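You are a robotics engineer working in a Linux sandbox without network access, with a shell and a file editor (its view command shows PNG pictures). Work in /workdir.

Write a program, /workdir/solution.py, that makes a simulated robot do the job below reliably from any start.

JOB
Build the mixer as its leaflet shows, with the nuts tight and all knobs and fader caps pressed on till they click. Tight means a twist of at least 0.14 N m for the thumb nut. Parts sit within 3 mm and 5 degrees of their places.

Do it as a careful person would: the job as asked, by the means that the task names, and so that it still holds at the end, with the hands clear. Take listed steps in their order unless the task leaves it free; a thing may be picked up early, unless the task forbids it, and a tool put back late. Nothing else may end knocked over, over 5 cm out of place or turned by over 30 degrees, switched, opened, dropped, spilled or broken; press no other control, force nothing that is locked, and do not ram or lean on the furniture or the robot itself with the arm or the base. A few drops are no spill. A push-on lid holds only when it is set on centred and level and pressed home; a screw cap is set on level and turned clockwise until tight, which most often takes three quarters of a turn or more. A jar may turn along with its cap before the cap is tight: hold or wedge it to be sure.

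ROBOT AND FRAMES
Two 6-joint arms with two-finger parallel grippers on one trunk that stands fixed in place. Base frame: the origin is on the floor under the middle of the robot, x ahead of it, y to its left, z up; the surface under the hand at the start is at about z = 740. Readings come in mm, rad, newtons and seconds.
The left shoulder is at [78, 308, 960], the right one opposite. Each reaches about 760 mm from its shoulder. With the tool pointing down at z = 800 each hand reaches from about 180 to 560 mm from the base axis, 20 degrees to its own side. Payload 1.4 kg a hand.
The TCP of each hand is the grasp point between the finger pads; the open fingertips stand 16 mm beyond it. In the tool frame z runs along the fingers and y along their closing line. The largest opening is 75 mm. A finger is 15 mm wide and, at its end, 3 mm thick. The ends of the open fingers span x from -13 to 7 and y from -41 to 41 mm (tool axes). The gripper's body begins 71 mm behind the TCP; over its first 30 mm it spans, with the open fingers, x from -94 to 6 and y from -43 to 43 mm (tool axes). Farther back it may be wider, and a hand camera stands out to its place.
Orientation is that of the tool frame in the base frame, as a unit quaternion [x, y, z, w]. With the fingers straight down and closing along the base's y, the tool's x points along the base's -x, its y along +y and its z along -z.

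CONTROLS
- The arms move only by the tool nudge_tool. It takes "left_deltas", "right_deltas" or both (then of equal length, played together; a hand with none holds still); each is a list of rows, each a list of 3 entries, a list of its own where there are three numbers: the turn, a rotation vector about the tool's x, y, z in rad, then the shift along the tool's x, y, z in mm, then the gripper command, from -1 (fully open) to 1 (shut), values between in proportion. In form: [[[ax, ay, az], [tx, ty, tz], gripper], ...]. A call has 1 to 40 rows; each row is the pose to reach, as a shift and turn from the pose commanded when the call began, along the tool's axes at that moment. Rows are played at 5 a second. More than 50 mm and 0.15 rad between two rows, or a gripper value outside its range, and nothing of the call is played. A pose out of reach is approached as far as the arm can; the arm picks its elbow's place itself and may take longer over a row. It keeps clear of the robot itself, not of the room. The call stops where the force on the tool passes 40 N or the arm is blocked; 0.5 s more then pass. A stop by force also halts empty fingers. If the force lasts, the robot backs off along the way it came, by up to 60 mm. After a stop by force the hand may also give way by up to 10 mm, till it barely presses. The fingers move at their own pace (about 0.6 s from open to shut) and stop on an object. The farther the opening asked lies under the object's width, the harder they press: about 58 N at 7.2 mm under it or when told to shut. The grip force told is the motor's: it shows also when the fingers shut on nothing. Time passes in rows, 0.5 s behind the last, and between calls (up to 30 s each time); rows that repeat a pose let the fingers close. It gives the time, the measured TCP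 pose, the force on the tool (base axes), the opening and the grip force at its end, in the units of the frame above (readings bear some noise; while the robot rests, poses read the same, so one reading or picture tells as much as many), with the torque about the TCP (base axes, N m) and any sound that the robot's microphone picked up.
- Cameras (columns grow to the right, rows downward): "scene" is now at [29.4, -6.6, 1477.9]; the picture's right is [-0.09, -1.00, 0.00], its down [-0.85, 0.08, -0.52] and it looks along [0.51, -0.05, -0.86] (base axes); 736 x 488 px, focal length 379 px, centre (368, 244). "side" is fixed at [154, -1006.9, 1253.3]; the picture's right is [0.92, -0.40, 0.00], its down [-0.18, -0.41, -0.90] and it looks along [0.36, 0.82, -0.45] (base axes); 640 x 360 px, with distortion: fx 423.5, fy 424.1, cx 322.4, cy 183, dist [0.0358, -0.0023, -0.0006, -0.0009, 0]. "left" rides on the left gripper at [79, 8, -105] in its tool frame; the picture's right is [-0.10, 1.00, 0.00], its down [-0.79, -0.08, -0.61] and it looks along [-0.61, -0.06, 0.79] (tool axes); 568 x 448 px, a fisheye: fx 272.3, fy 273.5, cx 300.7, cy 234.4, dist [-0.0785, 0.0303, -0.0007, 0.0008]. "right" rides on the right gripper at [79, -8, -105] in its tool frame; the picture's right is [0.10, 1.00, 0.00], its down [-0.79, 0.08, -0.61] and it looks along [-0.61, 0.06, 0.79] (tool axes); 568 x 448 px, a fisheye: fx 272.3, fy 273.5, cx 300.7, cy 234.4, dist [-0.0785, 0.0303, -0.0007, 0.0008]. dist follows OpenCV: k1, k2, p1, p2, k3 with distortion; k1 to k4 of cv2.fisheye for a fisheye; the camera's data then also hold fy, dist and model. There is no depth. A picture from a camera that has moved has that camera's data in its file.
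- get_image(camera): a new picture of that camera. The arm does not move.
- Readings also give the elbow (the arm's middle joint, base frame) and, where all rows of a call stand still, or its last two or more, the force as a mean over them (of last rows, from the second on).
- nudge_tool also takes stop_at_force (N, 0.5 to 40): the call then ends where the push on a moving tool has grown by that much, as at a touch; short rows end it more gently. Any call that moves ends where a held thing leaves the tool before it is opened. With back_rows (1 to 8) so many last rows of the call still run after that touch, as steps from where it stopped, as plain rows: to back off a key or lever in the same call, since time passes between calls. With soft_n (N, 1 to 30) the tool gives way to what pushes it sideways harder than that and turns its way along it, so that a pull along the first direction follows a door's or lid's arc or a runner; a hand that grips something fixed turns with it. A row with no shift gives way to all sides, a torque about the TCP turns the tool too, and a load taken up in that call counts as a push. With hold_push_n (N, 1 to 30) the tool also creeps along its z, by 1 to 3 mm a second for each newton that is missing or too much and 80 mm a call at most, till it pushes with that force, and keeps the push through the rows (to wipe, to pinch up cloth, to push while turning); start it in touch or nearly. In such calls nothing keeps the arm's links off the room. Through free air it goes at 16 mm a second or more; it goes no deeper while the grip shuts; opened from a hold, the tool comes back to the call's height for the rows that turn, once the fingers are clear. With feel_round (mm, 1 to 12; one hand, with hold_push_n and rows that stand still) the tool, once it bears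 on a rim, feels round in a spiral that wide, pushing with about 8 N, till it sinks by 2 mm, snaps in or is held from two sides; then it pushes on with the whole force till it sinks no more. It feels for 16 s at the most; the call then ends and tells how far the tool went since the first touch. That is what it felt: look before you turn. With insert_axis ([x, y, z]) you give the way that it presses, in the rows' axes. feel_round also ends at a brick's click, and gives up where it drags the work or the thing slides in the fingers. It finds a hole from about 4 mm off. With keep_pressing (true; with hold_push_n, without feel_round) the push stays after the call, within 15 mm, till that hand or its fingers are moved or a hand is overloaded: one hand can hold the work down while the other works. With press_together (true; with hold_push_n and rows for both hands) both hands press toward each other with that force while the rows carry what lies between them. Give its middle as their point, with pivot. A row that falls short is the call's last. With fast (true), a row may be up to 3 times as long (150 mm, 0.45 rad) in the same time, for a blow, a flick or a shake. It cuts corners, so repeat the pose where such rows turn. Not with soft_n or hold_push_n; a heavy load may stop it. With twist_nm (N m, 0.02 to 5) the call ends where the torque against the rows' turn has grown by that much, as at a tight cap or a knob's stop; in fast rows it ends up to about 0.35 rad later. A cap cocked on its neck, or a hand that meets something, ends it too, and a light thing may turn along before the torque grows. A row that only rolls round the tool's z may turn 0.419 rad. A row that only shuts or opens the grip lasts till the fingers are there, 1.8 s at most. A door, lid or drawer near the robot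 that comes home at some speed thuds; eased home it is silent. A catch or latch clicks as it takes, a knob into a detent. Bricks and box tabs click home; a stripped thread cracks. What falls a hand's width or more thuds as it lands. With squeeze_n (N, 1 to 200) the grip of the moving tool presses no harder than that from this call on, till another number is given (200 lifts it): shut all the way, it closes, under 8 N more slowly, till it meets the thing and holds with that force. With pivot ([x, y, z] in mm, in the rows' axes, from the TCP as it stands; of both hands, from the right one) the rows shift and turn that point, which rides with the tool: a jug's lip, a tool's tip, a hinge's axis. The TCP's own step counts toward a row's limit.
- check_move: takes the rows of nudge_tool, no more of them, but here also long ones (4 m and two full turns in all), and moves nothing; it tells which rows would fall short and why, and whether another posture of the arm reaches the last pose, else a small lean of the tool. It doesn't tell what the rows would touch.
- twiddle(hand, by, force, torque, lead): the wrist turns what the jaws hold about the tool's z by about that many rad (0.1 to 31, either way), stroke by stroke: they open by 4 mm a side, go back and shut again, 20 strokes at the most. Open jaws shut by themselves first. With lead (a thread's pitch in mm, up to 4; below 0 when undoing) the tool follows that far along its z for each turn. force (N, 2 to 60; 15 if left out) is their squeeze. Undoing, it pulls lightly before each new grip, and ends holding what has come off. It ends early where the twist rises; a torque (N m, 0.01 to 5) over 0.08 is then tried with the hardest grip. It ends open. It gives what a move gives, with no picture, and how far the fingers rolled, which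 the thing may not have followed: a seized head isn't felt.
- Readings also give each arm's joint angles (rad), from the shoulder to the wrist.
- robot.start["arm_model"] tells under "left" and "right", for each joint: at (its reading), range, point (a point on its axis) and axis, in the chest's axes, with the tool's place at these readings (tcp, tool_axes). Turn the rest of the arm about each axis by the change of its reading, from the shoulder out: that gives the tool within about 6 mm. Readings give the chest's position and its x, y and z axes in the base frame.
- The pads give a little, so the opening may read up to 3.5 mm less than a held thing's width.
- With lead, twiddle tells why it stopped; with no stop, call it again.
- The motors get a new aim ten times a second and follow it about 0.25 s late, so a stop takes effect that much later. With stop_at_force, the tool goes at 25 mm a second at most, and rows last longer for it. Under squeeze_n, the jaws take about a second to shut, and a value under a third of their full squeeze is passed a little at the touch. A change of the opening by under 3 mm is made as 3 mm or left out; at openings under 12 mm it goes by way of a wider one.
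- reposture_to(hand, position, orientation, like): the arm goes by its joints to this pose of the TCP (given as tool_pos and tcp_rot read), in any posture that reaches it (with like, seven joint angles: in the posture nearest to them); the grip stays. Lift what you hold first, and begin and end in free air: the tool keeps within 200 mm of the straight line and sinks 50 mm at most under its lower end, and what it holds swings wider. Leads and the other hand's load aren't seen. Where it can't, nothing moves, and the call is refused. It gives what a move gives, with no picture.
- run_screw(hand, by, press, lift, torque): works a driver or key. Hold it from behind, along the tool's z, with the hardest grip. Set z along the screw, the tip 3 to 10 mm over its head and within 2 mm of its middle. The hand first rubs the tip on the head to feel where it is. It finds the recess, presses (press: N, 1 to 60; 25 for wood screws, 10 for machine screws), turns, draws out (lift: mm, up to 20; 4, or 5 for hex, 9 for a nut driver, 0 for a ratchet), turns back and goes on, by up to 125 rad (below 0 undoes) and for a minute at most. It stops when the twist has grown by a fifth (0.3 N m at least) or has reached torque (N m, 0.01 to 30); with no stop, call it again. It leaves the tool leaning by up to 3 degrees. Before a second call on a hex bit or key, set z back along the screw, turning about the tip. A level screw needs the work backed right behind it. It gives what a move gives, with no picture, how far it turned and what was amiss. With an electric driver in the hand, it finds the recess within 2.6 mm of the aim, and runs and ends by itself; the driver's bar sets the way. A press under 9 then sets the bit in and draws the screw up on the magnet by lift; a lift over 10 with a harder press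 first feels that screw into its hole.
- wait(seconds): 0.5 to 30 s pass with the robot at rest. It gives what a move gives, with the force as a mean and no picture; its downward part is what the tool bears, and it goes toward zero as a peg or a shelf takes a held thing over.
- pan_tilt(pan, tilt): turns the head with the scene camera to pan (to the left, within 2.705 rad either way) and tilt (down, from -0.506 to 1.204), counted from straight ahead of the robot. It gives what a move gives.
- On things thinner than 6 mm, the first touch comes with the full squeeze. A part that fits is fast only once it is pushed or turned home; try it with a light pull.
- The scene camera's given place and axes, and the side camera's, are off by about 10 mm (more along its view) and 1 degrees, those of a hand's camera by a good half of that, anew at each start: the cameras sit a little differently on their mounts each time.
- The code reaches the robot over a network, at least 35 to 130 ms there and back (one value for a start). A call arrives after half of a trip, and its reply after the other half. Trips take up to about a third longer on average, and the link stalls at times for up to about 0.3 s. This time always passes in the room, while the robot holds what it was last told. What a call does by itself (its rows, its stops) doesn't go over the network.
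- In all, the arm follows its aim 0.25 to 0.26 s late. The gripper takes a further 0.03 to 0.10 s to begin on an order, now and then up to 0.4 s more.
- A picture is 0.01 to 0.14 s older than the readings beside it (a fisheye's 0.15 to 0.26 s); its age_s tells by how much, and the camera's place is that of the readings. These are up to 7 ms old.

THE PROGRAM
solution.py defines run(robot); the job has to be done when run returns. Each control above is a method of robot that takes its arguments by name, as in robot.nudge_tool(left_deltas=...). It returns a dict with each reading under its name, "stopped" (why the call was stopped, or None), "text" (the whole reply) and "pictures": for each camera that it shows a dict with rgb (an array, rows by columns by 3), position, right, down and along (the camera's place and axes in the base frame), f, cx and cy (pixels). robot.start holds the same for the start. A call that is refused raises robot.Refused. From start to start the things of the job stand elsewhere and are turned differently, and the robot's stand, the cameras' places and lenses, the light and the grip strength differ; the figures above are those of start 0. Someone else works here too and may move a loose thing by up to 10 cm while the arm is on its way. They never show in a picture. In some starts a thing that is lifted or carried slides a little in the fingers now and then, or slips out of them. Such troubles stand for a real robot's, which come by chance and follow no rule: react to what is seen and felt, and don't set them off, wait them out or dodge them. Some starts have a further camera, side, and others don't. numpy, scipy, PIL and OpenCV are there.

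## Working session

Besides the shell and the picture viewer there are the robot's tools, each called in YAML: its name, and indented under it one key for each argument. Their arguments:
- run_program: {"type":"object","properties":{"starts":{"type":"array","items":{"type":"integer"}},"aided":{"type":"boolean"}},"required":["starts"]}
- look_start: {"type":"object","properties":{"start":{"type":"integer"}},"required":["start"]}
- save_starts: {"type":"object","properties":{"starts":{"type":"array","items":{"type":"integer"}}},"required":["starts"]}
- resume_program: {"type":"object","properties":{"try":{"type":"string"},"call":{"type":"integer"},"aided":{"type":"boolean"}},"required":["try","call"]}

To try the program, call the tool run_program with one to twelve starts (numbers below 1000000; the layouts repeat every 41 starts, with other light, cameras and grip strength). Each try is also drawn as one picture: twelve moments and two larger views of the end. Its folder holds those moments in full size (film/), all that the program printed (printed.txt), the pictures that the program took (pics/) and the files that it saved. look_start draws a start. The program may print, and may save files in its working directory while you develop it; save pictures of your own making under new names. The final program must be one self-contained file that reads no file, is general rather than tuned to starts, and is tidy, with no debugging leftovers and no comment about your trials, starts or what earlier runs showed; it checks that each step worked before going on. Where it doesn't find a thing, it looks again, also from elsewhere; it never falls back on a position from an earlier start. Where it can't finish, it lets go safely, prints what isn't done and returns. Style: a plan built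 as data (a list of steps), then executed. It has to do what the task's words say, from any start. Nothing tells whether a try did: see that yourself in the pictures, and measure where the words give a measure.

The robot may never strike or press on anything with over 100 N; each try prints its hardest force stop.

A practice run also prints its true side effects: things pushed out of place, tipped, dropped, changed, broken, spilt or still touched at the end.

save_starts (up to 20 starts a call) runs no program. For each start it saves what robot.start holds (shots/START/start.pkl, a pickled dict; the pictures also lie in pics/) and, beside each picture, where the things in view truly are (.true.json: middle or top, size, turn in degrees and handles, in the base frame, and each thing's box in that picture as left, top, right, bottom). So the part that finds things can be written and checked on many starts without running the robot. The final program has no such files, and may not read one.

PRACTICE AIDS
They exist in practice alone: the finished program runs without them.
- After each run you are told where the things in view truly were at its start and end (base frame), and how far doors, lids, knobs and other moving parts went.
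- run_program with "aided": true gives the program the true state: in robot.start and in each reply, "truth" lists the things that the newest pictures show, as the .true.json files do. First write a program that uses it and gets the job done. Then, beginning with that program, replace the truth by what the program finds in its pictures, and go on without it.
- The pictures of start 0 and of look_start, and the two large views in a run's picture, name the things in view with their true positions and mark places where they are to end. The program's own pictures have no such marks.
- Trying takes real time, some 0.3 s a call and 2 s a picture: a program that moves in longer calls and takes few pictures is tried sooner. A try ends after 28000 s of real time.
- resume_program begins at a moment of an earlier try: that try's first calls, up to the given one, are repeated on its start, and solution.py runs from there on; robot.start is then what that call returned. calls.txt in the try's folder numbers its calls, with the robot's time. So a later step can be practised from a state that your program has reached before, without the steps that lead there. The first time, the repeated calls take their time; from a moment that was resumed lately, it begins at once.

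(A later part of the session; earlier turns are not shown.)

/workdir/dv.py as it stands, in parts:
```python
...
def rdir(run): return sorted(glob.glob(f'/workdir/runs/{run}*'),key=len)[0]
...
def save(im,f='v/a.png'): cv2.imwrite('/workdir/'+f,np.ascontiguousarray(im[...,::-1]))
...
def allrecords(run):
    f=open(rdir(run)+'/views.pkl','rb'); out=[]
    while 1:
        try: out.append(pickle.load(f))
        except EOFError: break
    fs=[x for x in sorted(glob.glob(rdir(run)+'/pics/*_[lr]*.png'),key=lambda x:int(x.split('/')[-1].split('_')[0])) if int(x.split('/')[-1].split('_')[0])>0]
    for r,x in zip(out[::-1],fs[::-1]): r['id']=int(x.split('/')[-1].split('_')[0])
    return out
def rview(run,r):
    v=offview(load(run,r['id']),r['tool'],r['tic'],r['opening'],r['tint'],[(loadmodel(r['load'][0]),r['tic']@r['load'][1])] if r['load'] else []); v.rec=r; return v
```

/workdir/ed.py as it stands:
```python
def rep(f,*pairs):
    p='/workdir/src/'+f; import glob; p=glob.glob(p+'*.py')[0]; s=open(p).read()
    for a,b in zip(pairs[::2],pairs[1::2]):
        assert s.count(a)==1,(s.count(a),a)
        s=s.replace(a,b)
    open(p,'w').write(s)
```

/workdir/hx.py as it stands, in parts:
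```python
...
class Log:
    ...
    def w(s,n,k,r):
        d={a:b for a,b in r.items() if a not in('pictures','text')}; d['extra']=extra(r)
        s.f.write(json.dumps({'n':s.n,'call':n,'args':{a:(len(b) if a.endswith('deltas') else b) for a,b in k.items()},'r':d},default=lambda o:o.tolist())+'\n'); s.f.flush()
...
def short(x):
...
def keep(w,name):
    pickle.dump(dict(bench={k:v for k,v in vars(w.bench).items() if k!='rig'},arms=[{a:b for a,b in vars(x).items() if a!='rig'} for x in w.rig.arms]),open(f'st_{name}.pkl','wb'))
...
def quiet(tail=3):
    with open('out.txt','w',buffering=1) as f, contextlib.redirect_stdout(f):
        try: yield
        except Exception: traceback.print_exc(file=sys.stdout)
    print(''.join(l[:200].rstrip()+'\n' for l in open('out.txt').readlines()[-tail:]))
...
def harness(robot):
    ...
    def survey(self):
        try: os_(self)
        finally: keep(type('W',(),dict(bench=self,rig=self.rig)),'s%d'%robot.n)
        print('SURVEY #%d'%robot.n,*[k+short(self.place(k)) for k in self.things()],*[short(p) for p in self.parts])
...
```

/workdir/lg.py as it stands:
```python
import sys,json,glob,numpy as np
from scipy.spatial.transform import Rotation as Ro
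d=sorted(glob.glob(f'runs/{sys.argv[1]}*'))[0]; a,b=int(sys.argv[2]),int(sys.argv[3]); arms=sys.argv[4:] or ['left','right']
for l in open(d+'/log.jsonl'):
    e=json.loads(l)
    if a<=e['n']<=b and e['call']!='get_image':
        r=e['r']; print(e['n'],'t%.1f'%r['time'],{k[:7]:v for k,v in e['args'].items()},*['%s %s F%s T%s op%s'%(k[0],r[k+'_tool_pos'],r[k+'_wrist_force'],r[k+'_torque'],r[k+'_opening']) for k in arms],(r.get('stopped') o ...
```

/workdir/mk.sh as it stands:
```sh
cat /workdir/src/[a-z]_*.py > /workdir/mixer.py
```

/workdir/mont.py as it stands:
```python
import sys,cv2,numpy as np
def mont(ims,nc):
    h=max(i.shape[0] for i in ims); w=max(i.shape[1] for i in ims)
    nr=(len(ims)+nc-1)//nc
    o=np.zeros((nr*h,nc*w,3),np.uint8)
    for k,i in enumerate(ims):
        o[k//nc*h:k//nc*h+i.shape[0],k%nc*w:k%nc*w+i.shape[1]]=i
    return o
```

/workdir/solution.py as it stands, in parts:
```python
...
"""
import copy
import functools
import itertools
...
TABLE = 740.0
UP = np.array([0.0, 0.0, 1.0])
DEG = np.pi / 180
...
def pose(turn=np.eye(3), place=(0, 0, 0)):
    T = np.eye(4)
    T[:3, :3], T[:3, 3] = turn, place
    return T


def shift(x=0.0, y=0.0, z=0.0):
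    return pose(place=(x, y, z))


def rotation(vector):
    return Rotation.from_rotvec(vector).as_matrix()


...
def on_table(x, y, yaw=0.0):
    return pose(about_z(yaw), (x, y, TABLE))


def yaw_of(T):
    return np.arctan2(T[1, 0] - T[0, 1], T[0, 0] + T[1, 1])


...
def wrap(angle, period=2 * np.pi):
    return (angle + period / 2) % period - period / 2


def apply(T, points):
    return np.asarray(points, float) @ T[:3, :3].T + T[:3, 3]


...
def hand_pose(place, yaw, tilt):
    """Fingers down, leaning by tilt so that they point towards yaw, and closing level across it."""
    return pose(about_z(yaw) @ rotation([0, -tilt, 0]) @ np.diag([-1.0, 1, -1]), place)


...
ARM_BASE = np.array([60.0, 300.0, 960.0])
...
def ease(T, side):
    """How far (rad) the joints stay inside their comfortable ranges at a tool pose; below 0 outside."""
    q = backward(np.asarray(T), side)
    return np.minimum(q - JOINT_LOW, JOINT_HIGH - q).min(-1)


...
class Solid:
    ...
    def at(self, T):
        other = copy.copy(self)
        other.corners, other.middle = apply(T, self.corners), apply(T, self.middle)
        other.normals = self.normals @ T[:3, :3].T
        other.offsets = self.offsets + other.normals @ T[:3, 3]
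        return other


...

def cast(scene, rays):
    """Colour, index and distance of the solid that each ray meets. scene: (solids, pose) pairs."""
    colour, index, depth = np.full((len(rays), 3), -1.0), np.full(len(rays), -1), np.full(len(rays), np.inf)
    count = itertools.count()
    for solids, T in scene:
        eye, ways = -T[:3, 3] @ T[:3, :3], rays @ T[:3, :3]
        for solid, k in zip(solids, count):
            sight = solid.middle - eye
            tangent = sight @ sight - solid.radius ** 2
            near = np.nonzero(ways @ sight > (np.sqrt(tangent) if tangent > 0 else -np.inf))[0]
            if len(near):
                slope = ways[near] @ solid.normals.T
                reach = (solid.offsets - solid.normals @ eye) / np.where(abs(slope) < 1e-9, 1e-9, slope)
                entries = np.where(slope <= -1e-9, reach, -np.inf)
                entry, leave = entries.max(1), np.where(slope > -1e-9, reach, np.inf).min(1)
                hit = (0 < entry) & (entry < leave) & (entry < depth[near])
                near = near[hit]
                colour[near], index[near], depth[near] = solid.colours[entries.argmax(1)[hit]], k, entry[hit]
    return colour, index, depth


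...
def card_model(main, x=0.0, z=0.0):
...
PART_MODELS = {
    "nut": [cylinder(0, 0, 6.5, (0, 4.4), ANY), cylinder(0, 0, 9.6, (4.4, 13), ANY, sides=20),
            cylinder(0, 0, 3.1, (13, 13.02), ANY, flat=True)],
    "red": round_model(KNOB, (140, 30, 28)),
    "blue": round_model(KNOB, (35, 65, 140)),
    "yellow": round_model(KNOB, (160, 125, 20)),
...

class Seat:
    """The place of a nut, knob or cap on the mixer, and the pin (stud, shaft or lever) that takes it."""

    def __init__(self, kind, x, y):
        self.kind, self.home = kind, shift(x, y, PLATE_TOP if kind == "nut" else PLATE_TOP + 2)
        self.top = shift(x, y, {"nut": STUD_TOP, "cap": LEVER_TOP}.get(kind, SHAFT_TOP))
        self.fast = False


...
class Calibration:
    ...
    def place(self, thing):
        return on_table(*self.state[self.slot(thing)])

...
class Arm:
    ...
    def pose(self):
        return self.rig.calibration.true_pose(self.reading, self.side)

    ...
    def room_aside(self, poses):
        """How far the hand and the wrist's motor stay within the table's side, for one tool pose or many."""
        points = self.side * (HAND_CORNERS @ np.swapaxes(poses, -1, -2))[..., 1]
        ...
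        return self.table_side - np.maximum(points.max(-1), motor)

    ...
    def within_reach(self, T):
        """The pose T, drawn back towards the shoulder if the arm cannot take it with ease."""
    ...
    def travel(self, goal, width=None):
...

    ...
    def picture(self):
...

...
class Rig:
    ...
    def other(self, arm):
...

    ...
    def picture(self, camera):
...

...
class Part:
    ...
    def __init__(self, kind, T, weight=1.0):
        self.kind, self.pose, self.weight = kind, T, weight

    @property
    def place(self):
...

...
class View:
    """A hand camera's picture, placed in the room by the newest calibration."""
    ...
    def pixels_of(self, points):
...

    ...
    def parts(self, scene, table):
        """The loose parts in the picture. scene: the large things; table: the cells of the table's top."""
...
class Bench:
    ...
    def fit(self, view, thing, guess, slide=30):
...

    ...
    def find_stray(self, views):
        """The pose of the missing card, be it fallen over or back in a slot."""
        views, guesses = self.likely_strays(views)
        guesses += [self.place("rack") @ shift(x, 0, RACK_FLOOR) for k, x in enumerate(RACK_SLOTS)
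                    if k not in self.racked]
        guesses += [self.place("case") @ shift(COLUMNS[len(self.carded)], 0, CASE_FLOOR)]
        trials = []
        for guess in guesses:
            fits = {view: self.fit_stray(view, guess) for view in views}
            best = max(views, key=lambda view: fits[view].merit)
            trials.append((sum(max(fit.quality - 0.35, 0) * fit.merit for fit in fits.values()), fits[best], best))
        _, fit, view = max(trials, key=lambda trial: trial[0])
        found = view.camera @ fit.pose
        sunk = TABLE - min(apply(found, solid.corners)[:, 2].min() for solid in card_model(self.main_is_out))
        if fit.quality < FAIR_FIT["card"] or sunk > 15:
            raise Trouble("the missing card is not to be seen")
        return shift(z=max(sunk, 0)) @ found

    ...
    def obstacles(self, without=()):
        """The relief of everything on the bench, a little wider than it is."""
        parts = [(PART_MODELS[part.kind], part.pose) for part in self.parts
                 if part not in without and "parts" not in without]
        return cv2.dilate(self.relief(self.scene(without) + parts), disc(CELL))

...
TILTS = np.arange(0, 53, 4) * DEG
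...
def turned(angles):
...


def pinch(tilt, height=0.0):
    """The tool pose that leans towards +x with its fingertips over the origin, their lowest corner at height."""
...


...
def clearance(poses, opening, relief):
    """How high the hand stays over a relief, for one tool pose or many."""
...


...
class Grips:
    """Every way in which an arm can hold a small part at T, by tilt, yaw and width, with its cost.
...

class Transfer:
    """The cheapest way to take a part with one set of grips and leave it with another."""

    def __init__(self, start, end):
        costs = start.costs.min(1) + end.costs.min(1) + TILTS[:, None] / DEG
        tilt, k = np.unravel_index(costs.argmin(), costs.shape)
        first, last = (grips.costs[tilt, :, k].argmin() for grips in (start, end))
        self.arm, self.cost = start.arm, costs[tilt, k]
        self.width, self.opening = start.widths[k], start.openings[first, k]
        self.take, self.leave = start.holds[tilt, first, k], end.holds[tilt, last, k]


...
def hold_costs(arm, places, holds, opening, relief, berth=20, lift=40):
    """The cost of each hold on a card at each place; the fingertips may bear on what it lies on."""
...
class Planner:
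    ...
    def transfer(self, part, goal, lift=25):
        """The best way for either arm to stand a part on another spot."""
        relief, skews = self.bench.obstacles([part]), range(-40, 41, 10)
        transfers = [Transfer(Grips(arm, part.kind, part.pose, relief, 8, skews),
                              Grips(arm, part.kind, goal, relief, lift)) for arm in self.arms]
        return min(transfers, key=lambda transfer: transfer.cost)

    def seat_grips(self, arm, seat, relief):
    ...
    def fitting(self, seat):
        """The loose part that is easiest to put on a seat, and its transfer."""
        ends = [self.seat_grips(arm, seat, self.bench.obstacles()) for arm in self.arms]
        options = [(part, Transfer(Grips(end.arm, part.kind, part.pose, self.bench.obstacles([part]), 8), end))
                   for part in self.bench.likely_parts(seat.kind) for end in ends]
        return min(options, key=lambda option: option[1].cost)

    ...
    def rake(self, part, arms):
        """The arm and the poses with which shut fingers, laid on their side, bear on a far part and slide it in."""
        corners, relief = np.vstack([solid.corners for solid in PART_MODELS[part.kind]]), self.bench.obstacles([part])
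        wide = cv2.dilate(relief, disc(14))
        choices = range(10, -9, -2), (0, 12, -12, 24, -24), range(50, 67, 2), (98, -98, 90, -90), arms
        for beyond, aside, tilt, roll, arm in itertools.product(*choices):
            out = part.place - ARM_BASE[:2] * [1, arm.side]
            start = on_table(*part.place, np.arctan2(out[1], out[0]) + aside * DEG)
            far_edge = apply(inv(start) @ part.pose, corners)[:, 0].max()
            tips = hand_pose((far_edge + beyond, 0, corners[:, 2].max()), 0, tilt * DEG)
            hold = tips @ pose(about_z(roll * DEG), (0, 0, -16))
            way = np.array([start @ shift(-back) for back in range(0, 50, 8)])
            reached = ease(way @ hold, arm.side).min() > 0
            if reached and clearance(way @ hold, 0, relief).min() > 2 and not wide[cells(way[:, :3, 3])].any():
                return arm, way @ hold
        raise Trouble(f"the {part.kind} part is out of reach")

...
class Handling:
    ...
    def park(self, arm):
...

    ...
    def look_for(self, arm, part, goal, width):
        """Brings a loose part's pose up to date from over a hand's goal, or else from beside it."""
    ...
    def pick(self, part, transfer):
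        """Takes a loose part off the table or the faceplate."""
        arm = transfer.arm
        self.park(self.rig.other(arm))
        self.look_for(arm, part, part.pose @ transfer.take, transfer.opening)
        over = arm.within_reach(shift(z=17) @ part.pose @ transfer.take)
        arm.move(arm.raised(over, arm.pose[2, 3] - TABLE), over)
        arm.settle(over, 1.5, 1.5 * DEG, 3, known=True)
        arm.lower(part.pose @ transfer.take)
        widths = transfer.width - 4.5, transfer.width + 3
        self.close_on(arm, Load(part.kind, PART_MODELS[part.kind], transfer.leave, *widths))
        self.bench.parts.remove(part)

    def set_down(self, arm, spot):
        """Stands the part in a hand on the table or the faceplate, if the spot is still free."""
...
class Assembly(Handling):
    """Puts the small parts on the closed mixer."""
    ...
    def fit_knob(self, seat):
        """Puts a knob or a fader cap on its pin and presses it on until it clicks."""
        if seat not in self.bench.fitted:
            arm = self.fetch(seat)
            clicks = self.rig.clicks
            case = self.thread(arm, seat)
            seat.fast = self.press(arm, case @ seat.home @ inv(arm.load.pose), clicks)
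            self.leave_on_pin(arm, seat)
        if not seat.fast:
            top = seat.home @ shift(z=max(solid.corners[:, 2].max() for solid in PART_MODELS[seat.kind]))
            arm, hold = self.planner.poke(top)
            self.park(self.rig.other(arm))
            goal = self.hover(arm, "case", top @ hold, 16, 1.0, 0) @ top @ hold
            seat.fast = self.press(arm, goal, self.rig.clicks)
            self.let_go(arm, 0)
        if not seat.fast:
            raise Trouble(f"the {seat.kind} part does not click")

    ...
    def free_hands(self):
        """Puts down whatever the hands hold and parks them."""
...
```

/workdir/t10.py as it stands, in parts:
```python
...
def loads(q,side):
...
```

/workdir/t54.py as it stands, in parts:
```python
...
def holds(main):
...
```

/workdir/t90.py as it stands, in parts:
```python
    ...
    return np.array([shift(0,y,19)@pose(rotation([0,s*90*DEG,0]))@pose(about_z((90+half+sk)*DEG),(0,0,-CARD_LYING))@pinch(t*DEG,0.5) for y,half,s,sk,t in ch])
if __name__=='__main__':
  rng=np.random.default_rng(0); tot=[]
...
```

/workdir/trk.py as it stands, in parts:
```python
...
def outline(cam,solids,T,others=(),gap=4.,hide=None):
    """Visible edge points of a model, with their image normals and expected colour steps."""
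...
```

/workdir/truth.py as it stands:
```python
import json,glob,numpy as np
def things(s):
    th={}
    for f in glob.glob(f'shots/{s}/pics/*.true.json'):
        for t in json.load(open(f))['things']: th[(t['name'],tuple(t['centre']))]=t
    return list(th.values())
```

```bash
cd /workdir; python3 lg.py 068_start30 33 37 right; python3 - <<'E'
import json
for l in open('/workdir/runs/068_start30/log.jsonl'):
    d=json.loads(l)
    if d['n'] in (30,33,34,35,36,37,45):
        print(d['n'],[ {k:v for k,v in t.items() if k not in('name','box')} for t in d['r'].get('truth',[]) if t['name']=='channel card' and t['centre'][0]>550])
E
python3 lg.py 068_start30 178 182 right; cat dv.py
```

```text
34 t680.4 {'right_d': 5, 'stop_at': 20} r [568.9, 57.7, 793.6] F[-5.2, -2.3, 1.0] T[0.0, -0.02, -0.03] op15.1 
35 t681.4 {'right_d': 2} r [568.0, 57.2, 791.4] F[-5.1, -1.0, 1.7] T[-0.02, 0.01, -0.02] op15.1 
36 t682.8 {'right_d': 3, 'squeeze': 200} r [568.1, 57.1, 790.5] F[-4.3, -2.1, 0.6] T[0.03, -0.01, 0.0] op0.0 
37 t683.9 {'right_d': 3} r [568.0, 57.3, 790.6] F[-1.1, -0.3, 0.6] T[-0.02, -0.01, 0.0] op0.0 
30 [{'centre': [605.0, 88.0, 768.0], 'size': [12.0, 160.0, 60.0], 'yaw': 167.0, 'tilt': 101, 'foot_top_z': [733.0, 803.0]}]
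33 [{'centre': [605.0, 88.0, 768.0], 'size': [12.0, 160.0, 60.0], 'yaw': 167.0, 'tilt': 101, 'foot_top_z': [733.0, 803.0]}]
34 [{'centre': [614.0, 88.0, 765.0], 'size': [12.0, 160.0, 60.0], 'yaw': 124.0, 'tilt': 120, 'foot_top_z': [732.0, 799.0]}]
35 [{'centre': [617.0, 88.0, 746.0], 'size': [12.0, 160.0, 60.0], 'yaw': 97.0, 'tilt': 93, 'foot_top_z': [738.0, 755.0]}]
36 [{'centre': [617.0, 88.0, 746.0], 'size': [12.0, 160.0, 60.0], 'yaw': 97.0, 'tilt': 93, 'foot_top_z': [738.0, 755.0]}]
37 [{'centre': [617.0, 88.0, 746.0], 'size': [12.0, 160.0, 60.0], 'yaw': 97.0, 'tilt': 93, 'foot_top_z': [738.0, 755.0]}]
45 [{'centre': [617.0, 88.0, 746.0], 'size': [12.0, 160.0, 60.0], 'yaw': 97.0, 'tilt': 93, 'foot_top_z': [738.0, 755.0]}]
179 t936.1 {'right_d': 6, 'stop_at': 20} r [637.0, 71.1, 767.5] F[-1.8, -0.9, 4.7] T[-0.07, 0.09, -0.02] op14.8 
180 t937.1 {'right_d': 2, 'stop_at': 12} r [637.0, 71.2, 767.6] F[-3.0, -2.3, 5.2] T[-0.07, 0.15, 0.0] op14.8 
181 t938.5 {'right_d': 4} r [637.3, 70.6, 769.6] F[-4.5, -3.6, 0.6] T[0.03, -0.06, 0.0] op15.1 
182 t939.8 {'right_d': 3, 'squeeze': 200} r [639.5, 72.4, 773.4] F[3.6, 2.0, 1.4] T[-0.04, 0.01, 0.0] op27.8 
import json,glob,pickle,cv2,numpy as np
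import mixer as M
from mixer import *
from mont import mont
from truth import things
np.set_printoptions(precision=2,suppress=True,linewidth=170)
def rdir(run): return sorted(glob.glob(f'/workdir/runs/{run}*'),key=len)[0]
def load(run,i):
    f=glob.glob(f'{rdir(run)}/pics/{int(i):03d}_*.png')[0]; d=json.load(open(f[:-3]+'json')); d['rgb']=cv2.imread(f)[...,::-1].copy(); c=Picture(d); c.name=f.split('_')[-1][:-4]; return c
def save(im,f='v/a.png'): cv2.imwrite('/workdir/'+f,np.ascontiguousarray(im[...,::-1]))
def shot(s): return pickle.load(open(f'/workdir/shots/{s}/start.pkl','rb'))
def draw(pic,fits,k=2,gamma=.75,crop=None):
    im=cv2.resize((255*(pic.rgb/255.)**gamma).astype(np.uint8),None,fx=k,fy=k,interpolation=cv2.INTER_CUBIC); P=[]
    for f in fits:
        o=getattr(f,'outline',f)
        if not hasattr(o,'pixels'): continue
        good=getattr(f,'found',np.ones(len(o),bool)); P.append(o.pixels)
        for p,g in zip(o.pixels,good): cv2.circle(im,tuple(np.round((p+.5)*k-.5).astype(int)),1 if k>2.4 else 0,(0,255,255) if g else (255,0,255),-1)
    if crop is not None and P:
        uv=np.vstack(P); a=np.maximum((uv.min(0)-crop)*k,0).astype(int); b=((uv.max(0)+crop)*k).astype(int); im=im[a[1]:b[1],a[0]:b[0]]
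    return np.ascontiguousarray(im[::-1,::-1] if pic.fisheye is not None else im)
class OffView(View):
    tool=property(lambda s:s._tool)
def offview(pic,tool,tic,opening,tint,held=()):
    v=OffView.__new__(OffView); v._tool=tool
    a=type('A',(),{})(); a.picture=lambda:pic; a.reading=tool; a.fingers=lambda:(finger_model(opening),tic); a.carried=lambda:list(held); a.table_tint=tint; a.tool_in_camera=tic; a.opening=opening
    View.__init__(v,a); return v
def records(run):
    f=open(rdir(run)+'/views.pkl','rb'); out=[]
    while 1:
        try: out.append(pickle.load(f))
        except EOFError: break
    fs=[x for x in sorted(glob.glob(rdir(run)+'/pics/*_[lr]*.png'),key=lambda x:int(x.split('/')[-1].split('_')[0])) if int(x.split('/')[-1].split('_')[0])>0]
    pos=[np.array(json.load(open(x[:-3]+'json'))['position']) for x in fs]; k=0
    for r in out:
        while k<len(fs) and norm(pos[k]-r['position'])>.3: k+=1
        r['id']=int(fs[k].split('/')[-1].split('_')[0]) if k<len(fs) else None; k+=1
    return {r['n']:r for r in out}
def loadmodel(k): return PART_MODELS.get(k) or (plate_model() if k=='plate' else card_model(False))
def view(run,n,R=None):
    r=(R or records(run))[n]; v=offview(load(run,r['id']),r['tool'],r['tic'],r['opening'],r['tint'],[(loadmodel(r['load'][0]),r['tic']@r['load'][1])] if r['load'] else []); v.rec=r; return v
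def allrecords(run):
    f=open(rdir(run)+'/views.pkl','rb'); out=[]
    while 1:
        try: out.append(pickle.load(f))
        except EOFError: break
    fs=[x for x in sorted(glob.glob(rdir(run)+'/pics/*_[lr]*.png'),key=lambda x:int(x.split('/')[-1].split('_')[0])) if int(x.split('/')[-1].split('_')[0])>0]
    for r,x in zip(out[::-1],fs[::-1]): r['id']=int(x.split('/')[-1].split('_')[0])
    return out
def rview(run,r):
    v=offview(load(run,r['id']),r['tool'],r['tic'],r['opening'],r['tint'],[(loadmodel(r['load'][0]),r['tic']@r['load'][1])] if r['load'] else []); v.rec=r; return v
```

```bash
cd /workdir; python3 - <<'E'
from ed import rep
rep('c','''

class Seat:''','''

@functools.cache
def part_model(kind, lie):
    """A part that stands on its foot (lie 0), lies on its side with its top towards x (1) or is upside down (2)."""
    T = pose(rotation([0, lie * 90 * DEG, 0]))
    corners = apply(T, corners_of(PART_MODELS[kind]))
    T[:3, 3] = -(corners[:, 0].min() + corners[:, 0].max()) / 2, 0, -corners[:, 2].min()
    return [solid.at(T) for solid in PART_MODELS[kind]]


class Seat:''')
rep('b','''def cast(scene, rays):''','''def corners_of(solids):
    return np.vstack([solid.corners for solid in solids])


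def cast(scene, rays):''')
rep('e','''        self.kind, self.pose, self.weight = kind, T, weight
''','''        self.kind, self.pose, self.weight, self.lie = kind, T, weight, 0

    @property
    def solids(self):
        return part_model(self.kind, self.lie)
''')
rep('f','''        parts = [(PART_MODELS[part.kind], part.pose) for part in self.parts
                 if part not in without and "parts" not in without]
''','''        parts = [(part.solids, part.pose) for part in self.parts if part not in without and "parts" not in without]
''','''        sunk = TABLE - min(apply(found, solid.corners)[:, 2].min() for solid in card_model(self.main_is_out))
''','''        sunk = TABLE - apply(found, corners_of(card_model(self.main_is_out)))[:, 2].min()
''')
rep('i','''top = seat.home @ shift(z=max(solid.corners[:, 2].max() for solid in PART_MODELS[seat.kind]))''','''top = seat.home @ shift(z=corners_of(PART_MODELS[seat.kind])[:, 2].max())''')
rep('g','''        corners, relief = np.vstack([solid.corners for solid in PART_MODELS[part.kind]]), self.bench.obstacles([part])
''','''        corners, relief = corners_of(part.solids), self.bench.obstacles([part])
''','''class Transfer:
    """The cheapest way to take a part with one set of grips and leave it with another."""

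    def __init__(self, start, end):
        costs = start.costs.min(1) + end.costs.min(1) + TILTS[:, None] / DEG
        tilt, k = np.unravel_index(costs.argmin(), costs.shape)
        first, last = (grips.costs[tilt, :, k].argmin() for grips in (start, end))
        self.arm, self.cost = start.arm, costs[tilt, k]
        self.width, self.opening = start.widths[k], start.openings[first, k]
        self.take, self.leave = start.holds[tilt, first, k], end.holds[tilt, last, k]
''','''# How a part gets to another place. take, leave: the tool's poses in the frames of the two places.
Transfer = collections.namedtuple("Transfer", "cost arm take leave width opening")


def best_transfer(start, end):
    """The cheapest way to take a part with one set of grips and leave it with another."""
    costs = start.costs.min(1) + end.costs.min(1) + TILTS[:, None] / DEG
    tilt, k = np.unravel_index(costs.argmin(), costs.shape)
    first, last = (grips.costs[tilt, :, k].argmin() for grips in (start, end))
    return Transfer(costs[tilt, k], start.arm, start.holds[tilt, first, k], end.holds[tilt, last, k],
                    start.widths[k], start.openings[first, k])
''','''        transfers = [Transfer(Grips(arm, part.kind, part.pose, relief, 8, skews),
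                              Grips(arm, part.kind, goal, relief, lift)) for arm in self.arms]
        return min(transfers, key=lambda transfer: transfer.cost)
''','''        transfers = [best_transfer(Grips(arm, part.kind, part.pose, relief, 8, skews),
                                   Grips(arm, part.kind, goal, relief, lift)) for arm in self.arms]
        return min(transfers, key=lambda transfer: transfer.cost)

    def righting(self, part, wanted=0):
        """The transfer and the spot for a toppled part's next move, or None if no hand can take it.

        The hand leans one way to take it and the other way to leave it, which turns it by most of a quarter turn.
        If that cannot be done where it lies, it is only moved to a handier spot.
        """
        relief, spots, corners = self.bench.obstacles([part]), np.array(self.spots(part)[:120:10]), corners_of(part.solids)
        middle, top = corners[:, 2].max() / 2 * UP, rotation([0, part.lie * 90 * DEG, 0]) @ UP
        tilts, yaws = np.arange(-36, 49, 6), np.arange(0, 360, 15)
        hands = turned(yaws * DEG)[:, None] @ np.array([hand_pose((0, 0, 0), 0, t * DEG) @ shift(-1.2, 0, -14)
                                                        for t in tilts])
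        takes = (shift(*middle) @ hands)[::1 if part.lie != 1 and part.kind != "cap" else 6].reshape(-1, 4, 4)
        widths = np.ptp(takes[:, :3, 1] @ corners.T, axis=1)
        ups = hands[0, :, 2, :3] @ takes[:, :3, :3].swapaxes(1, 2)  # what then points up, by take and leaving tilt
        leans = np.arccos(np.clip(abs(ups[..., ::2]).max(-1), 0, 1)) / DEG
        if part.lie != 1 and part.kind != "cap":
            leans = abs(wrap(np.arccos(np.clip(ups @ top, -1, 1)) / DEG, 90))
        turning = np.where(leans < 20, leans + 300 * abs(np.round(np.arccos(np.clip(ups @ top, -1, 1)) / (90 * DEG)) - wanted), np.inf)
        options = []
        for arm in self.arms:
            taking = np.array([hold_costs(arm, part.pose[None], take[None], width + 14, relief, 4, 8)[0, 0]
                               for take, width in zip(takes, widths)])
            leaving = hold_costs(arm, spots, (shift(z=7) @ hands).reshape(-1, 4, 4), widths.max() + 14, relief, 8, 25)
            leaving = (leaving + self.bench.chance.uniform(0, 10, leaving.shape)).reshape(-1, len(tilts))
            costs = taking[:, None] + turning + leaving.min(0)
            k, tilt = np.unravel_index(costs.argmin(), costs.shape)
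            spot, yaw = divmod(leaving[:, tilt].argmin(), len(yaws))
            leave = shift(z=((middle - corners) @ ups[k, tilt]).max()) @ hands[yaw, tilt]
            options.append((Transfer(costs[k, tilt], arm, takes[k], leave, widths[k], widths[k] + 14), spots[spot]))
        return min(options, key=lambda option: option[0].cost)
''','options = [(part, Transfer(Grips(','options = [(part, best_transfer(Grips(')
rep('a','import copy\n','import collections\nimport copy\n')
rep('h','''        self.look_for(arm, part, part.pose @ transfer.take, transfer.opening)
        over = arm''','''        self.look_for(arm, part, part.pose @ transfer.take, transfer.opening)
        self.take(part, transfer)

    def take(self, part, transfer):
        arm = transfer.arm
        over = arm''')
E
sh mk.sh; python3 --version; cat > top1.py <<'E'
import sys; sys.path.insert(0,'/workdir')
from hx import *
def lie_over(w,part):
    """Practice only: lays a part one quarter turn further over, by dead reckoning."""
    t,spot=w.planner.righting(part,part.lie+1); print('TOPPLE',short(part),part.lie,t.cost,short(spot))
    if t.cost>250: return None
    w.park(w.rig.other(t.arm))
    if part.lie==0: w.look_for(t.arm,part,part.pose@t.take,t.opening)
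    else: t.arm.travel(t.arm.within_reach(shift(z=45)@part.pose@t.take),t.opening)
    R=(spot@t.leave@inv(t.take))[:3,:3]@rotation([0,part.lie*90*DEG,0])
    w.take(part,t); w.set_down(t.arm,spot); new=w.bench.parts[-1]; new.lie=part.lie+1
    new.pose=on_table(*spot[:2,3],np.arctan2(R[1,2],R[0,2]) if new.lie==1 else np.arctan2(R[1,1],R[0,1])-np.pi/2)
    return new,t.arm
def photos(w,arm,part,rng,n=5):
    out=part.place-ARM_BASE[:2]*[1,arm.side]; k=0
    for _ in range(40):
        T=on_table(*part.place+rng.normal(0,4,2),np.arctan2(out[1],out[0])+rng.uniform(-1.5,1.5))@shift(z=45)@pinch(rng.choice([-30,0,0,12,24,32,44])*DEG,4)
        if ease(T,arm.side)>0 and arm.room_aside(T)>35 and clearance(T,30,w.bench.obstacles())>8:
            arm.travel(T,30); View(arm); print('PHOTO',w.rig.robot.n,part.kind,part.lie,*part.place.round(1),round(yaw_of(part.pose)/DEG)); k+=1
            if k==n: break
def run(robot):
  with quiet(1):
    robot=harness(robot); w=Assembly(robot); w.bench.survey(); rng=np.random.default_rng(int(robot.start['left_tool_pos'][0]*10))
    for kind in ('nut','red','cap','black','yellow','blue','nut','cap'):
        try:
            ps=[p for p in w.bench.parts if p.kind==kind and not p.lie and p.weight>.5]
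            p=min(ps,key=lambda p:w.planner.righting(p,1)[0].cost)
            for stage in range(2):
                r=lie_over(w,p)
                if r is None: break
                p,arm=r; photos(w,arm,p,rng,4 if stage==0 else 3)
                if stage==0 and rng.random()<.4: break
        except w.rig.setbacks as e: print('TROUBLE',kind,e); w.free_hands()
    w.free_hands(); print('FINAL',[(p.kind,p.lie,*p.place.round()) for p in w.bench.parts]); w.bench.survey(); keep(w,'end'); print('END',robot.n)
E
cp top1.py solution.py
```

```text
Python 3.13.15
```

run_program:
  starts: [96,100]
  aided: true

```text
start 96: the program ran to its end; ended at 640 s after 335 calls; force stops 0; side effects: none; picture: runs/069_start96/film.png
truly, at the start (base frame, mm): mixer case middle [591.0, -18.0, 770.0], turned -89.0 degrees; channel card middle [602.0, 341.0, 776.0], turned -93.0 degrees; channel card middle [595.0, 210.0, 776.0], turned -93.0 degrees; channel card middle [600.0, 297.0, 776.0], turned -93.0 degrees; main card middle [597.0, 253.0, 776.0], turned -93.0 degrees; faceplate middle [661.0, -390.0, 758.0], turned -13.0 degrees; thumb nut middle [405.0, 239.0, 746.0], turned 139.0 degrees; thumb nut middle [427.0, 94.0, 746.0], turned 152.0 degrees; thumb nut middle [427.0, -247.0, 746.0], turned -167.0 degrees; thumb nut middle [464.0, -291.0, 746.0], turned 12.0 degrees; red knob middle [398.0, 407.0, 749.0], turned -84.0 degrees; red knob middle [356.0, -1.0, 749.0], turned 70.0 degrees; red knob middle [464.0, -235.0, 749.0], turned 6.0 degrees; blue knob middle [568.0, 410.0, 749.0], turned 68.0 degrees; blue knob middle [472.0, 140.0, 749.0], turned -5.0 degrees; blue knob middle [486.0, 185.0, 749.0], turned -85.0 degrees
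truly, at the end (base frame, mm): mixer case middle [591.0, -18.0, 770.0], turned -89.0 degrees; channel card middle [602.0, 341.0, 776.0], turned -93.0 degrees; channel card middle [595.0, 210.0, 776.0], turned -93.0 degrees; channel card middle [600.0, 297.0, 776.0], turned -93.0 degrees; main card middle [597.0, 253.0, 776.0], turned -93.0 degrees; faceplate middle [661.0, -390.0, 758.0], turned -13.0 degrees; thumb nut middle [394.0, 287.0, 746.0], turned -98.0 degrees; thumb nut middle [427.0, 94.0, 746.0], turned 152.0 degrees; thumb nut middle [454.0, -179.0, 749.0], turned -76.0 degrees; thumb nut middle [459.0, -295.0, 746.0], turned 11.0 degrees; red knob middle [397.0, 408.0, 749.0], turned -84.0 degrees; red knob middle [356.0, -1.0, 749.0], turned 70.0 degrees; red knob middle [365.0, -236.0, 749.0], turned -15.0 degrees; blue knob middle [568.0, 410.0, 749.0], turned 68.0 degrees; blue knob middle [435.0, 383.0, 749.0], turned 56.0 degrees; blue knob middle [491.0, 179.0, 749.0], turned -83.0 degrees
END 335

start 100: the program ran to its end; ended at 452 s after 237 calls; force stops 0; side effects: mx nut2 is still touched; mx tone0 is still touched; picture: runs/069_start100/film.png
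truly, at the start (base frame, mm): mixer case middle [580.0, 18.0, 770.0], turned -88.0 degrees; channel card middle [622.0, 382.0, 776.0], turned -81.0 degrees; channel card middle [643.0, 251.0, 776.0], turned -81.0 degrees; channel card middle [629.0, 338.0, 776.0], turned -81.0 degrees; main card middle [636.0, 295.0, 776.0], turned -81.0 degrees; faceplate middle [726.0, -351.0, 758.0], turned 144.0 degrees; thumb nut middle [493.0, 484.0, 746.0], turned 9.0 degrees; thumb nut middle [455.0, 241.0, 746.0], turned -89.0 degrees; thumb nut middle [449.0, 107.0, 746.0], turned -47.0 degrees; thumb nut middle [487.0, -356.0, 746.0], turned -177.0 degrees; red knob middle [562.0, 460.0, 749.0], turned -44.0 degrees; red knob middle [491.0, 198.0, 749.0], turned -17.0 degrees; red knob middle [401.0, 16.0, 749.0], turned -140.0 degrees; blue knob middle [402.0, -91.0, 749.0], turned -64.0 degrees; blue knob middle [491.0, -242.0, 749.0], turned -116.0 degrees; blue knob middle [391.0, 80.0, 749.0], turned -128.0 degrees
truly, at the end (base frame, mm): mixer case middle [580.0, 18.0, 770.0], turned -88.0 degrees; channel card middle [622.0, 382.0, 776.0], turned -81.0 degrees; channel card middle [643.0, 251.0, 776.0], turned -81.0 degrees; channel card middle [629.0, 338.0, 776.0], turned -81.0 degrees; main card middle [636.0, 295.0, 776.0], turned -81.0 degrees; faceplate middle [726.0, -351.0, 758.0], turned 144.0 degrees; thumb nut middle [497.0, 483.0, 746.0], turned 13.0 degrees; thumb nut middle [455.0, 244.0, 746.0], turned -88.0 degrees; thumb nut middle [359.0, -176.0, 756.0], turned -2.0 degrees; thumb nut middle [375.0, -252.0, 749.0], turned -17.0 degrees; red knob middle [416.0, 386.0, 749.0], turned -50.0 degrees; red knob middle [491.0, 198.0, 749.0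], turned -17.0 degrees; red knob middle [401.0, 16.0, 749.0], turned -140.0 degrees; blue knob middle [401.0, -91.0, 749.0], turned -63.0 degrees; blue knob middle [491.0, -242.0, 749.0], turned -116.0 degrees; blue knob middle [370.0, 361.0, 748.0], turned -122.0 degrees
mixer.Trouble: the right hand met something
```

```bash
cd /workdir; for s in 96 100; do grep -v "^    see\|^PHOTO\|^  File\|^    " runs/069_start$s/out.txt | cut -c1-330 | tail -42; done
```

```text
SURVEY #22 case(595.3,-19.0,740.0;-89.2) rack(603.9,275.4,740.0;-93.5) plate(667.1,-391.9,740.0;-13.0) cap(411,191) red(469,-236) nut(435,-247) nut(410,240) red(362,1) nut(433,95) nut(468,-292) yellow(479,-353) blue(478,141) cap(407,-47) cap(492,-414) black(464,-67) blue(491,183) red(403,410) blue(575,410) blue(503,215)
TOPPLE nut(410,240) 0 15.961962765780946 (370.0,160.0,740.0;-90.0)
[29-37] set_down L(op30.7) (370.0,160.0,740.0;-90.0) -> 
TOPPLE nut(370,160) 1 20.910811197034267 (400.0,295.0,740.0;-90.0)
[51-60] set_down L(op30.7) (400.0,295.0,740.0;-90.0) -> 
TOPPLE red(469,-236) 0 15.776588473004708 (370.0,-230.0,740.0;-90.0)
[73-81] set_down R(op30.0) (370.0,-230.0,740.0;-90.0) -> 
TOPPLE cap(492,-414) 0 16.161958956954972 (385.0,-305.0,740.0;-90.0)
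[96-103] set_down R(op37.4) (385.0,-305.0,740.0;-90.0) -> 
TOPPLE cap(385,-305) 1 21.41713272325705 (370.0,-170.0,740.0;-90.0)
[116-125] set_down R(op37.4) (370.0,-170.0,740.0;-90.0) -> 
TOPPLE black(461,-66) 0 17.332930771693945 (370.0,160.0,740.0;-90.0)
[139-148] set_down L(op40.7) (370.0,160.0,740.0;-90.0) -> 
TOPPLE black(370,160) 1 19.596526346855235 (385.0,145.0,740.0;-90.0)
[162-171] set_down L(op40.7) (385.0,145.0,740.0;-90.0) -> 
TOPPLE yellow(480,-354) 0 16.17403541349751 (370.0,-485.0,740.0;-90.0)
[185-194] set_down R(op30.3) (370.0,-485.0,740.0;-90.0) -> 
TOPPLE blue(491,133) 0 17.091961672977003 (385.0,355.0,740.0;-90.0)
[209-218] set_down L(op30.0) (385.0,355.0,740.0;-90.0) -> 
TOPPLE blue(385,355) 1 22.159059933818533 (445.0,385.0,740.0;-90.0)
[231-238] set_down L(op30.3) (445.0,385.0,740.0;-90.0) -> 
TOPPLE nut(428,-253) 0 16.430187204079267 (460.0,-170.0,740.0;-90.0)
[252-261] set_down R(op30.7) (460.0,-170.0,740.0;-90.0) -> 
TOPPLE cap(410,-40) 0 16.952169810243177 (385.0,-305.0,740.0;-90.0)
[275-284] set_down R(op37.4) (385.0,-305.0,740.0;-90.0) -> 
TOPPLE cap(385,-305) 1 22.417115228778556 (415.0,-305.0,740.0;-90.0)
[296-303] set_down R(op37.0) (415.0,-305.0,740.0;-90.0) -> 
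[309-313] free_hands -> 
FINAL [('cap', 0, np.float64(410.0), np.float64(188.0)), ('red', 0, np.float64(362.0), np.float64(4.0)), ('nut', 0, np.float64(440.0), np.float64(105.0)), ('nut', 0, np.float64(463.0), np.float64(-294.0)), ('blue', 0, np.float64(503.0), np.float64(178.0)), ('red', 0, np.float64(406.0), np.float64(412.0)), ('blue', 0, np.float64(
SURVEY #335 case(595.1,-17.6,740.0;-89.0) rack(603.4,276.8,740.0;-93.3) plate(667.5,-390.7,740.0;-12.9) cap(409,192) nut(433,95) cap(415,-302) nut(398,286) nut(458,-179) red(360,0) nut(464,-293) black(380,146) red(370,-234) cap(373,-171) blue(497,180) blue(441,385) red(402,411) blue(573,413) yellow(371,-486)
END 335
SURVEY #22 case(571.0,32.1,740.0;-86.3) rack(616.6,333.5,740.0;-79.6) plate(728.0,-333.7,740.0;146.1) yellow(419,-171) red(394,26) red(478,212) cap(405,198) nut(441,254) nut(438,120) blue(382,89) black(467,-165) blue(397,-80) cap(463,-389) cap(358,205) blue(488,-231) nut(490,-344) red(545,477) nut(474,499)
TOPPLE nut(490,-344) 0 16.47370015327802 (370.0,-245.0,740.0;-90.0)
[28-35] set_down R(op32.0) (370.0,-245.0,740.0;-90.0) -> 
TOPPLE red(545,477) 0 16.084904942236914 (370.0,460.0,740.0;-90.0)
[52-61] set_down L(op29.9) (370.0,460.0,740.0;-90.0) -> 
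TOPPLE red(370,460) 1 22.682159659305153 (400.0,400.0,740.0;-90.0)
[75-83] set_down L(op30.1) (400.0,400.0,740.0;-90.0) -> 
TOPPLE cap(405,198) 0 16.501910543787382 (385.0,325.0,740.0;-90.0)
[95-103] set_down L(op37.3) (385.0,325.0,740.0;-90.0) -> 
TOPPLE cap(385,325) 1 19.93220458712538 (370.0,250.0,740.0;-90.0)
[116-124] set_down L(op37.5) (370.0,250.0,740.0;-90.0) -> 
TOPPLE black(467,-165) 0 17.812405110009102 (460.0,-320.0,740.0;-90.0)
[137-145] set_down R(op41.4) (460.0,-320.0,740.0;-90.0) -> 
TOPPLE yellow(422,-169) 0 15.915775246802903 (370.0,-290.0,740.0;-90.0)
[160-167] set_down R(op30.1) (370.0,-290.0,740.0;-90.0) -> 
TOPPLE blue(381,87) 0 14.870632453003008 (355.0,370.0,740.0;-90.0)
[182-190] set_down L(op29.9) (355.0,370.0,740.0;-90.0) -> 
TOPPLE nut(429,122) 0 16.273688325494874 (370.0,-170.0,740.0;-90.0)
[205-213] set_down R(op32.0) (370.0,-170.0,740.0;-90.0) -> 
TOPPLE nut(370,-170) 1 21.835322724976642 (355.0,-170.0,740.0;-90.0)
[226-231] set_down RAISED Trouble('the right hand met something')
TROUBLE nut the right hand met something
[233-237] set_down RAISED Trouble('the right hand met something')
[231-237] put_back RAISED Trouble('the right hand met something')
[231-237] free_hands RAISED Trouble('the right hand met something')
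Traceback (most recent call last):
mixer.Trouble: the right hand met something

During handling of the above exception, another exception occurred:

Traceback (most recent call last):
mixer.Trouble: the right hand met something
```

```bash
cd /workdir; cp good_v1.py solution.py; cat > t91.py <<'E'
from dv import *
import sys,re
def photos(runs):
    out=[]
    for run in runs:
        A={r['n']:r for r in allrecords(run)}
        for l in open(rdir(run)+'/out.txt'):
            if l.startswith('PHOTO'):
                _,n,k,lie,x,y,yaw=l.split(); out.append((run,A[int(n)],k,int(lie),on_table(float(x),float(y),float(yaw)*DEG)))
    return out
def crop(v,T,h=45,k=2,text='',fit=None):
    u=v.pixels_of(T[:3,3]+8*UP).round().astype(int); im=v.picture.rgb
    im=cv2.getRectSubPix(im,(2*h+1,2*h+1),tuple(map(float,u))); im=cv2.resize((255*(im/255.)**.75).astype(np.uint8),None,fx=k,fy=k,interpolation=cv2.INTER_CUBIC)
    if fit is not None and hasattr(fit,'outline'):
        for p,g in zip(fit.outline.pixels,fit.found): cv2.circle(im,tuple(np.round((p-u+h+.5)*k-.5).astype(int)),0,(0,255,255) if g else (255,0,255),-1)
    im=np.ascontiguousarray(im[::-1,::-1])
    for i,t in enumerate(text.split('\n')): cv2.putText(im,t,(2,11+12*i),0,.38,(255,255,255),1)
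    return im
def sheet(ims,n=11):
    ims=ims+[0*ims[0]]*(-len(ims)%n); save(np.vstack([np.hstack(ims[i:i+n]) for i in range(0,len(ims),n)]))
if __name__=='__main__':
    P=sorted(photos(sys.argv[1:]),key=lambda p:p[2:4]); sheet([crop(rview(run,r),T,text=f'{k} {lie} #{r["n"]}') for run,r,k,lie,T in P])
E
python3 t91.py 069_start96 069_start100
```

```text
(no output)
```

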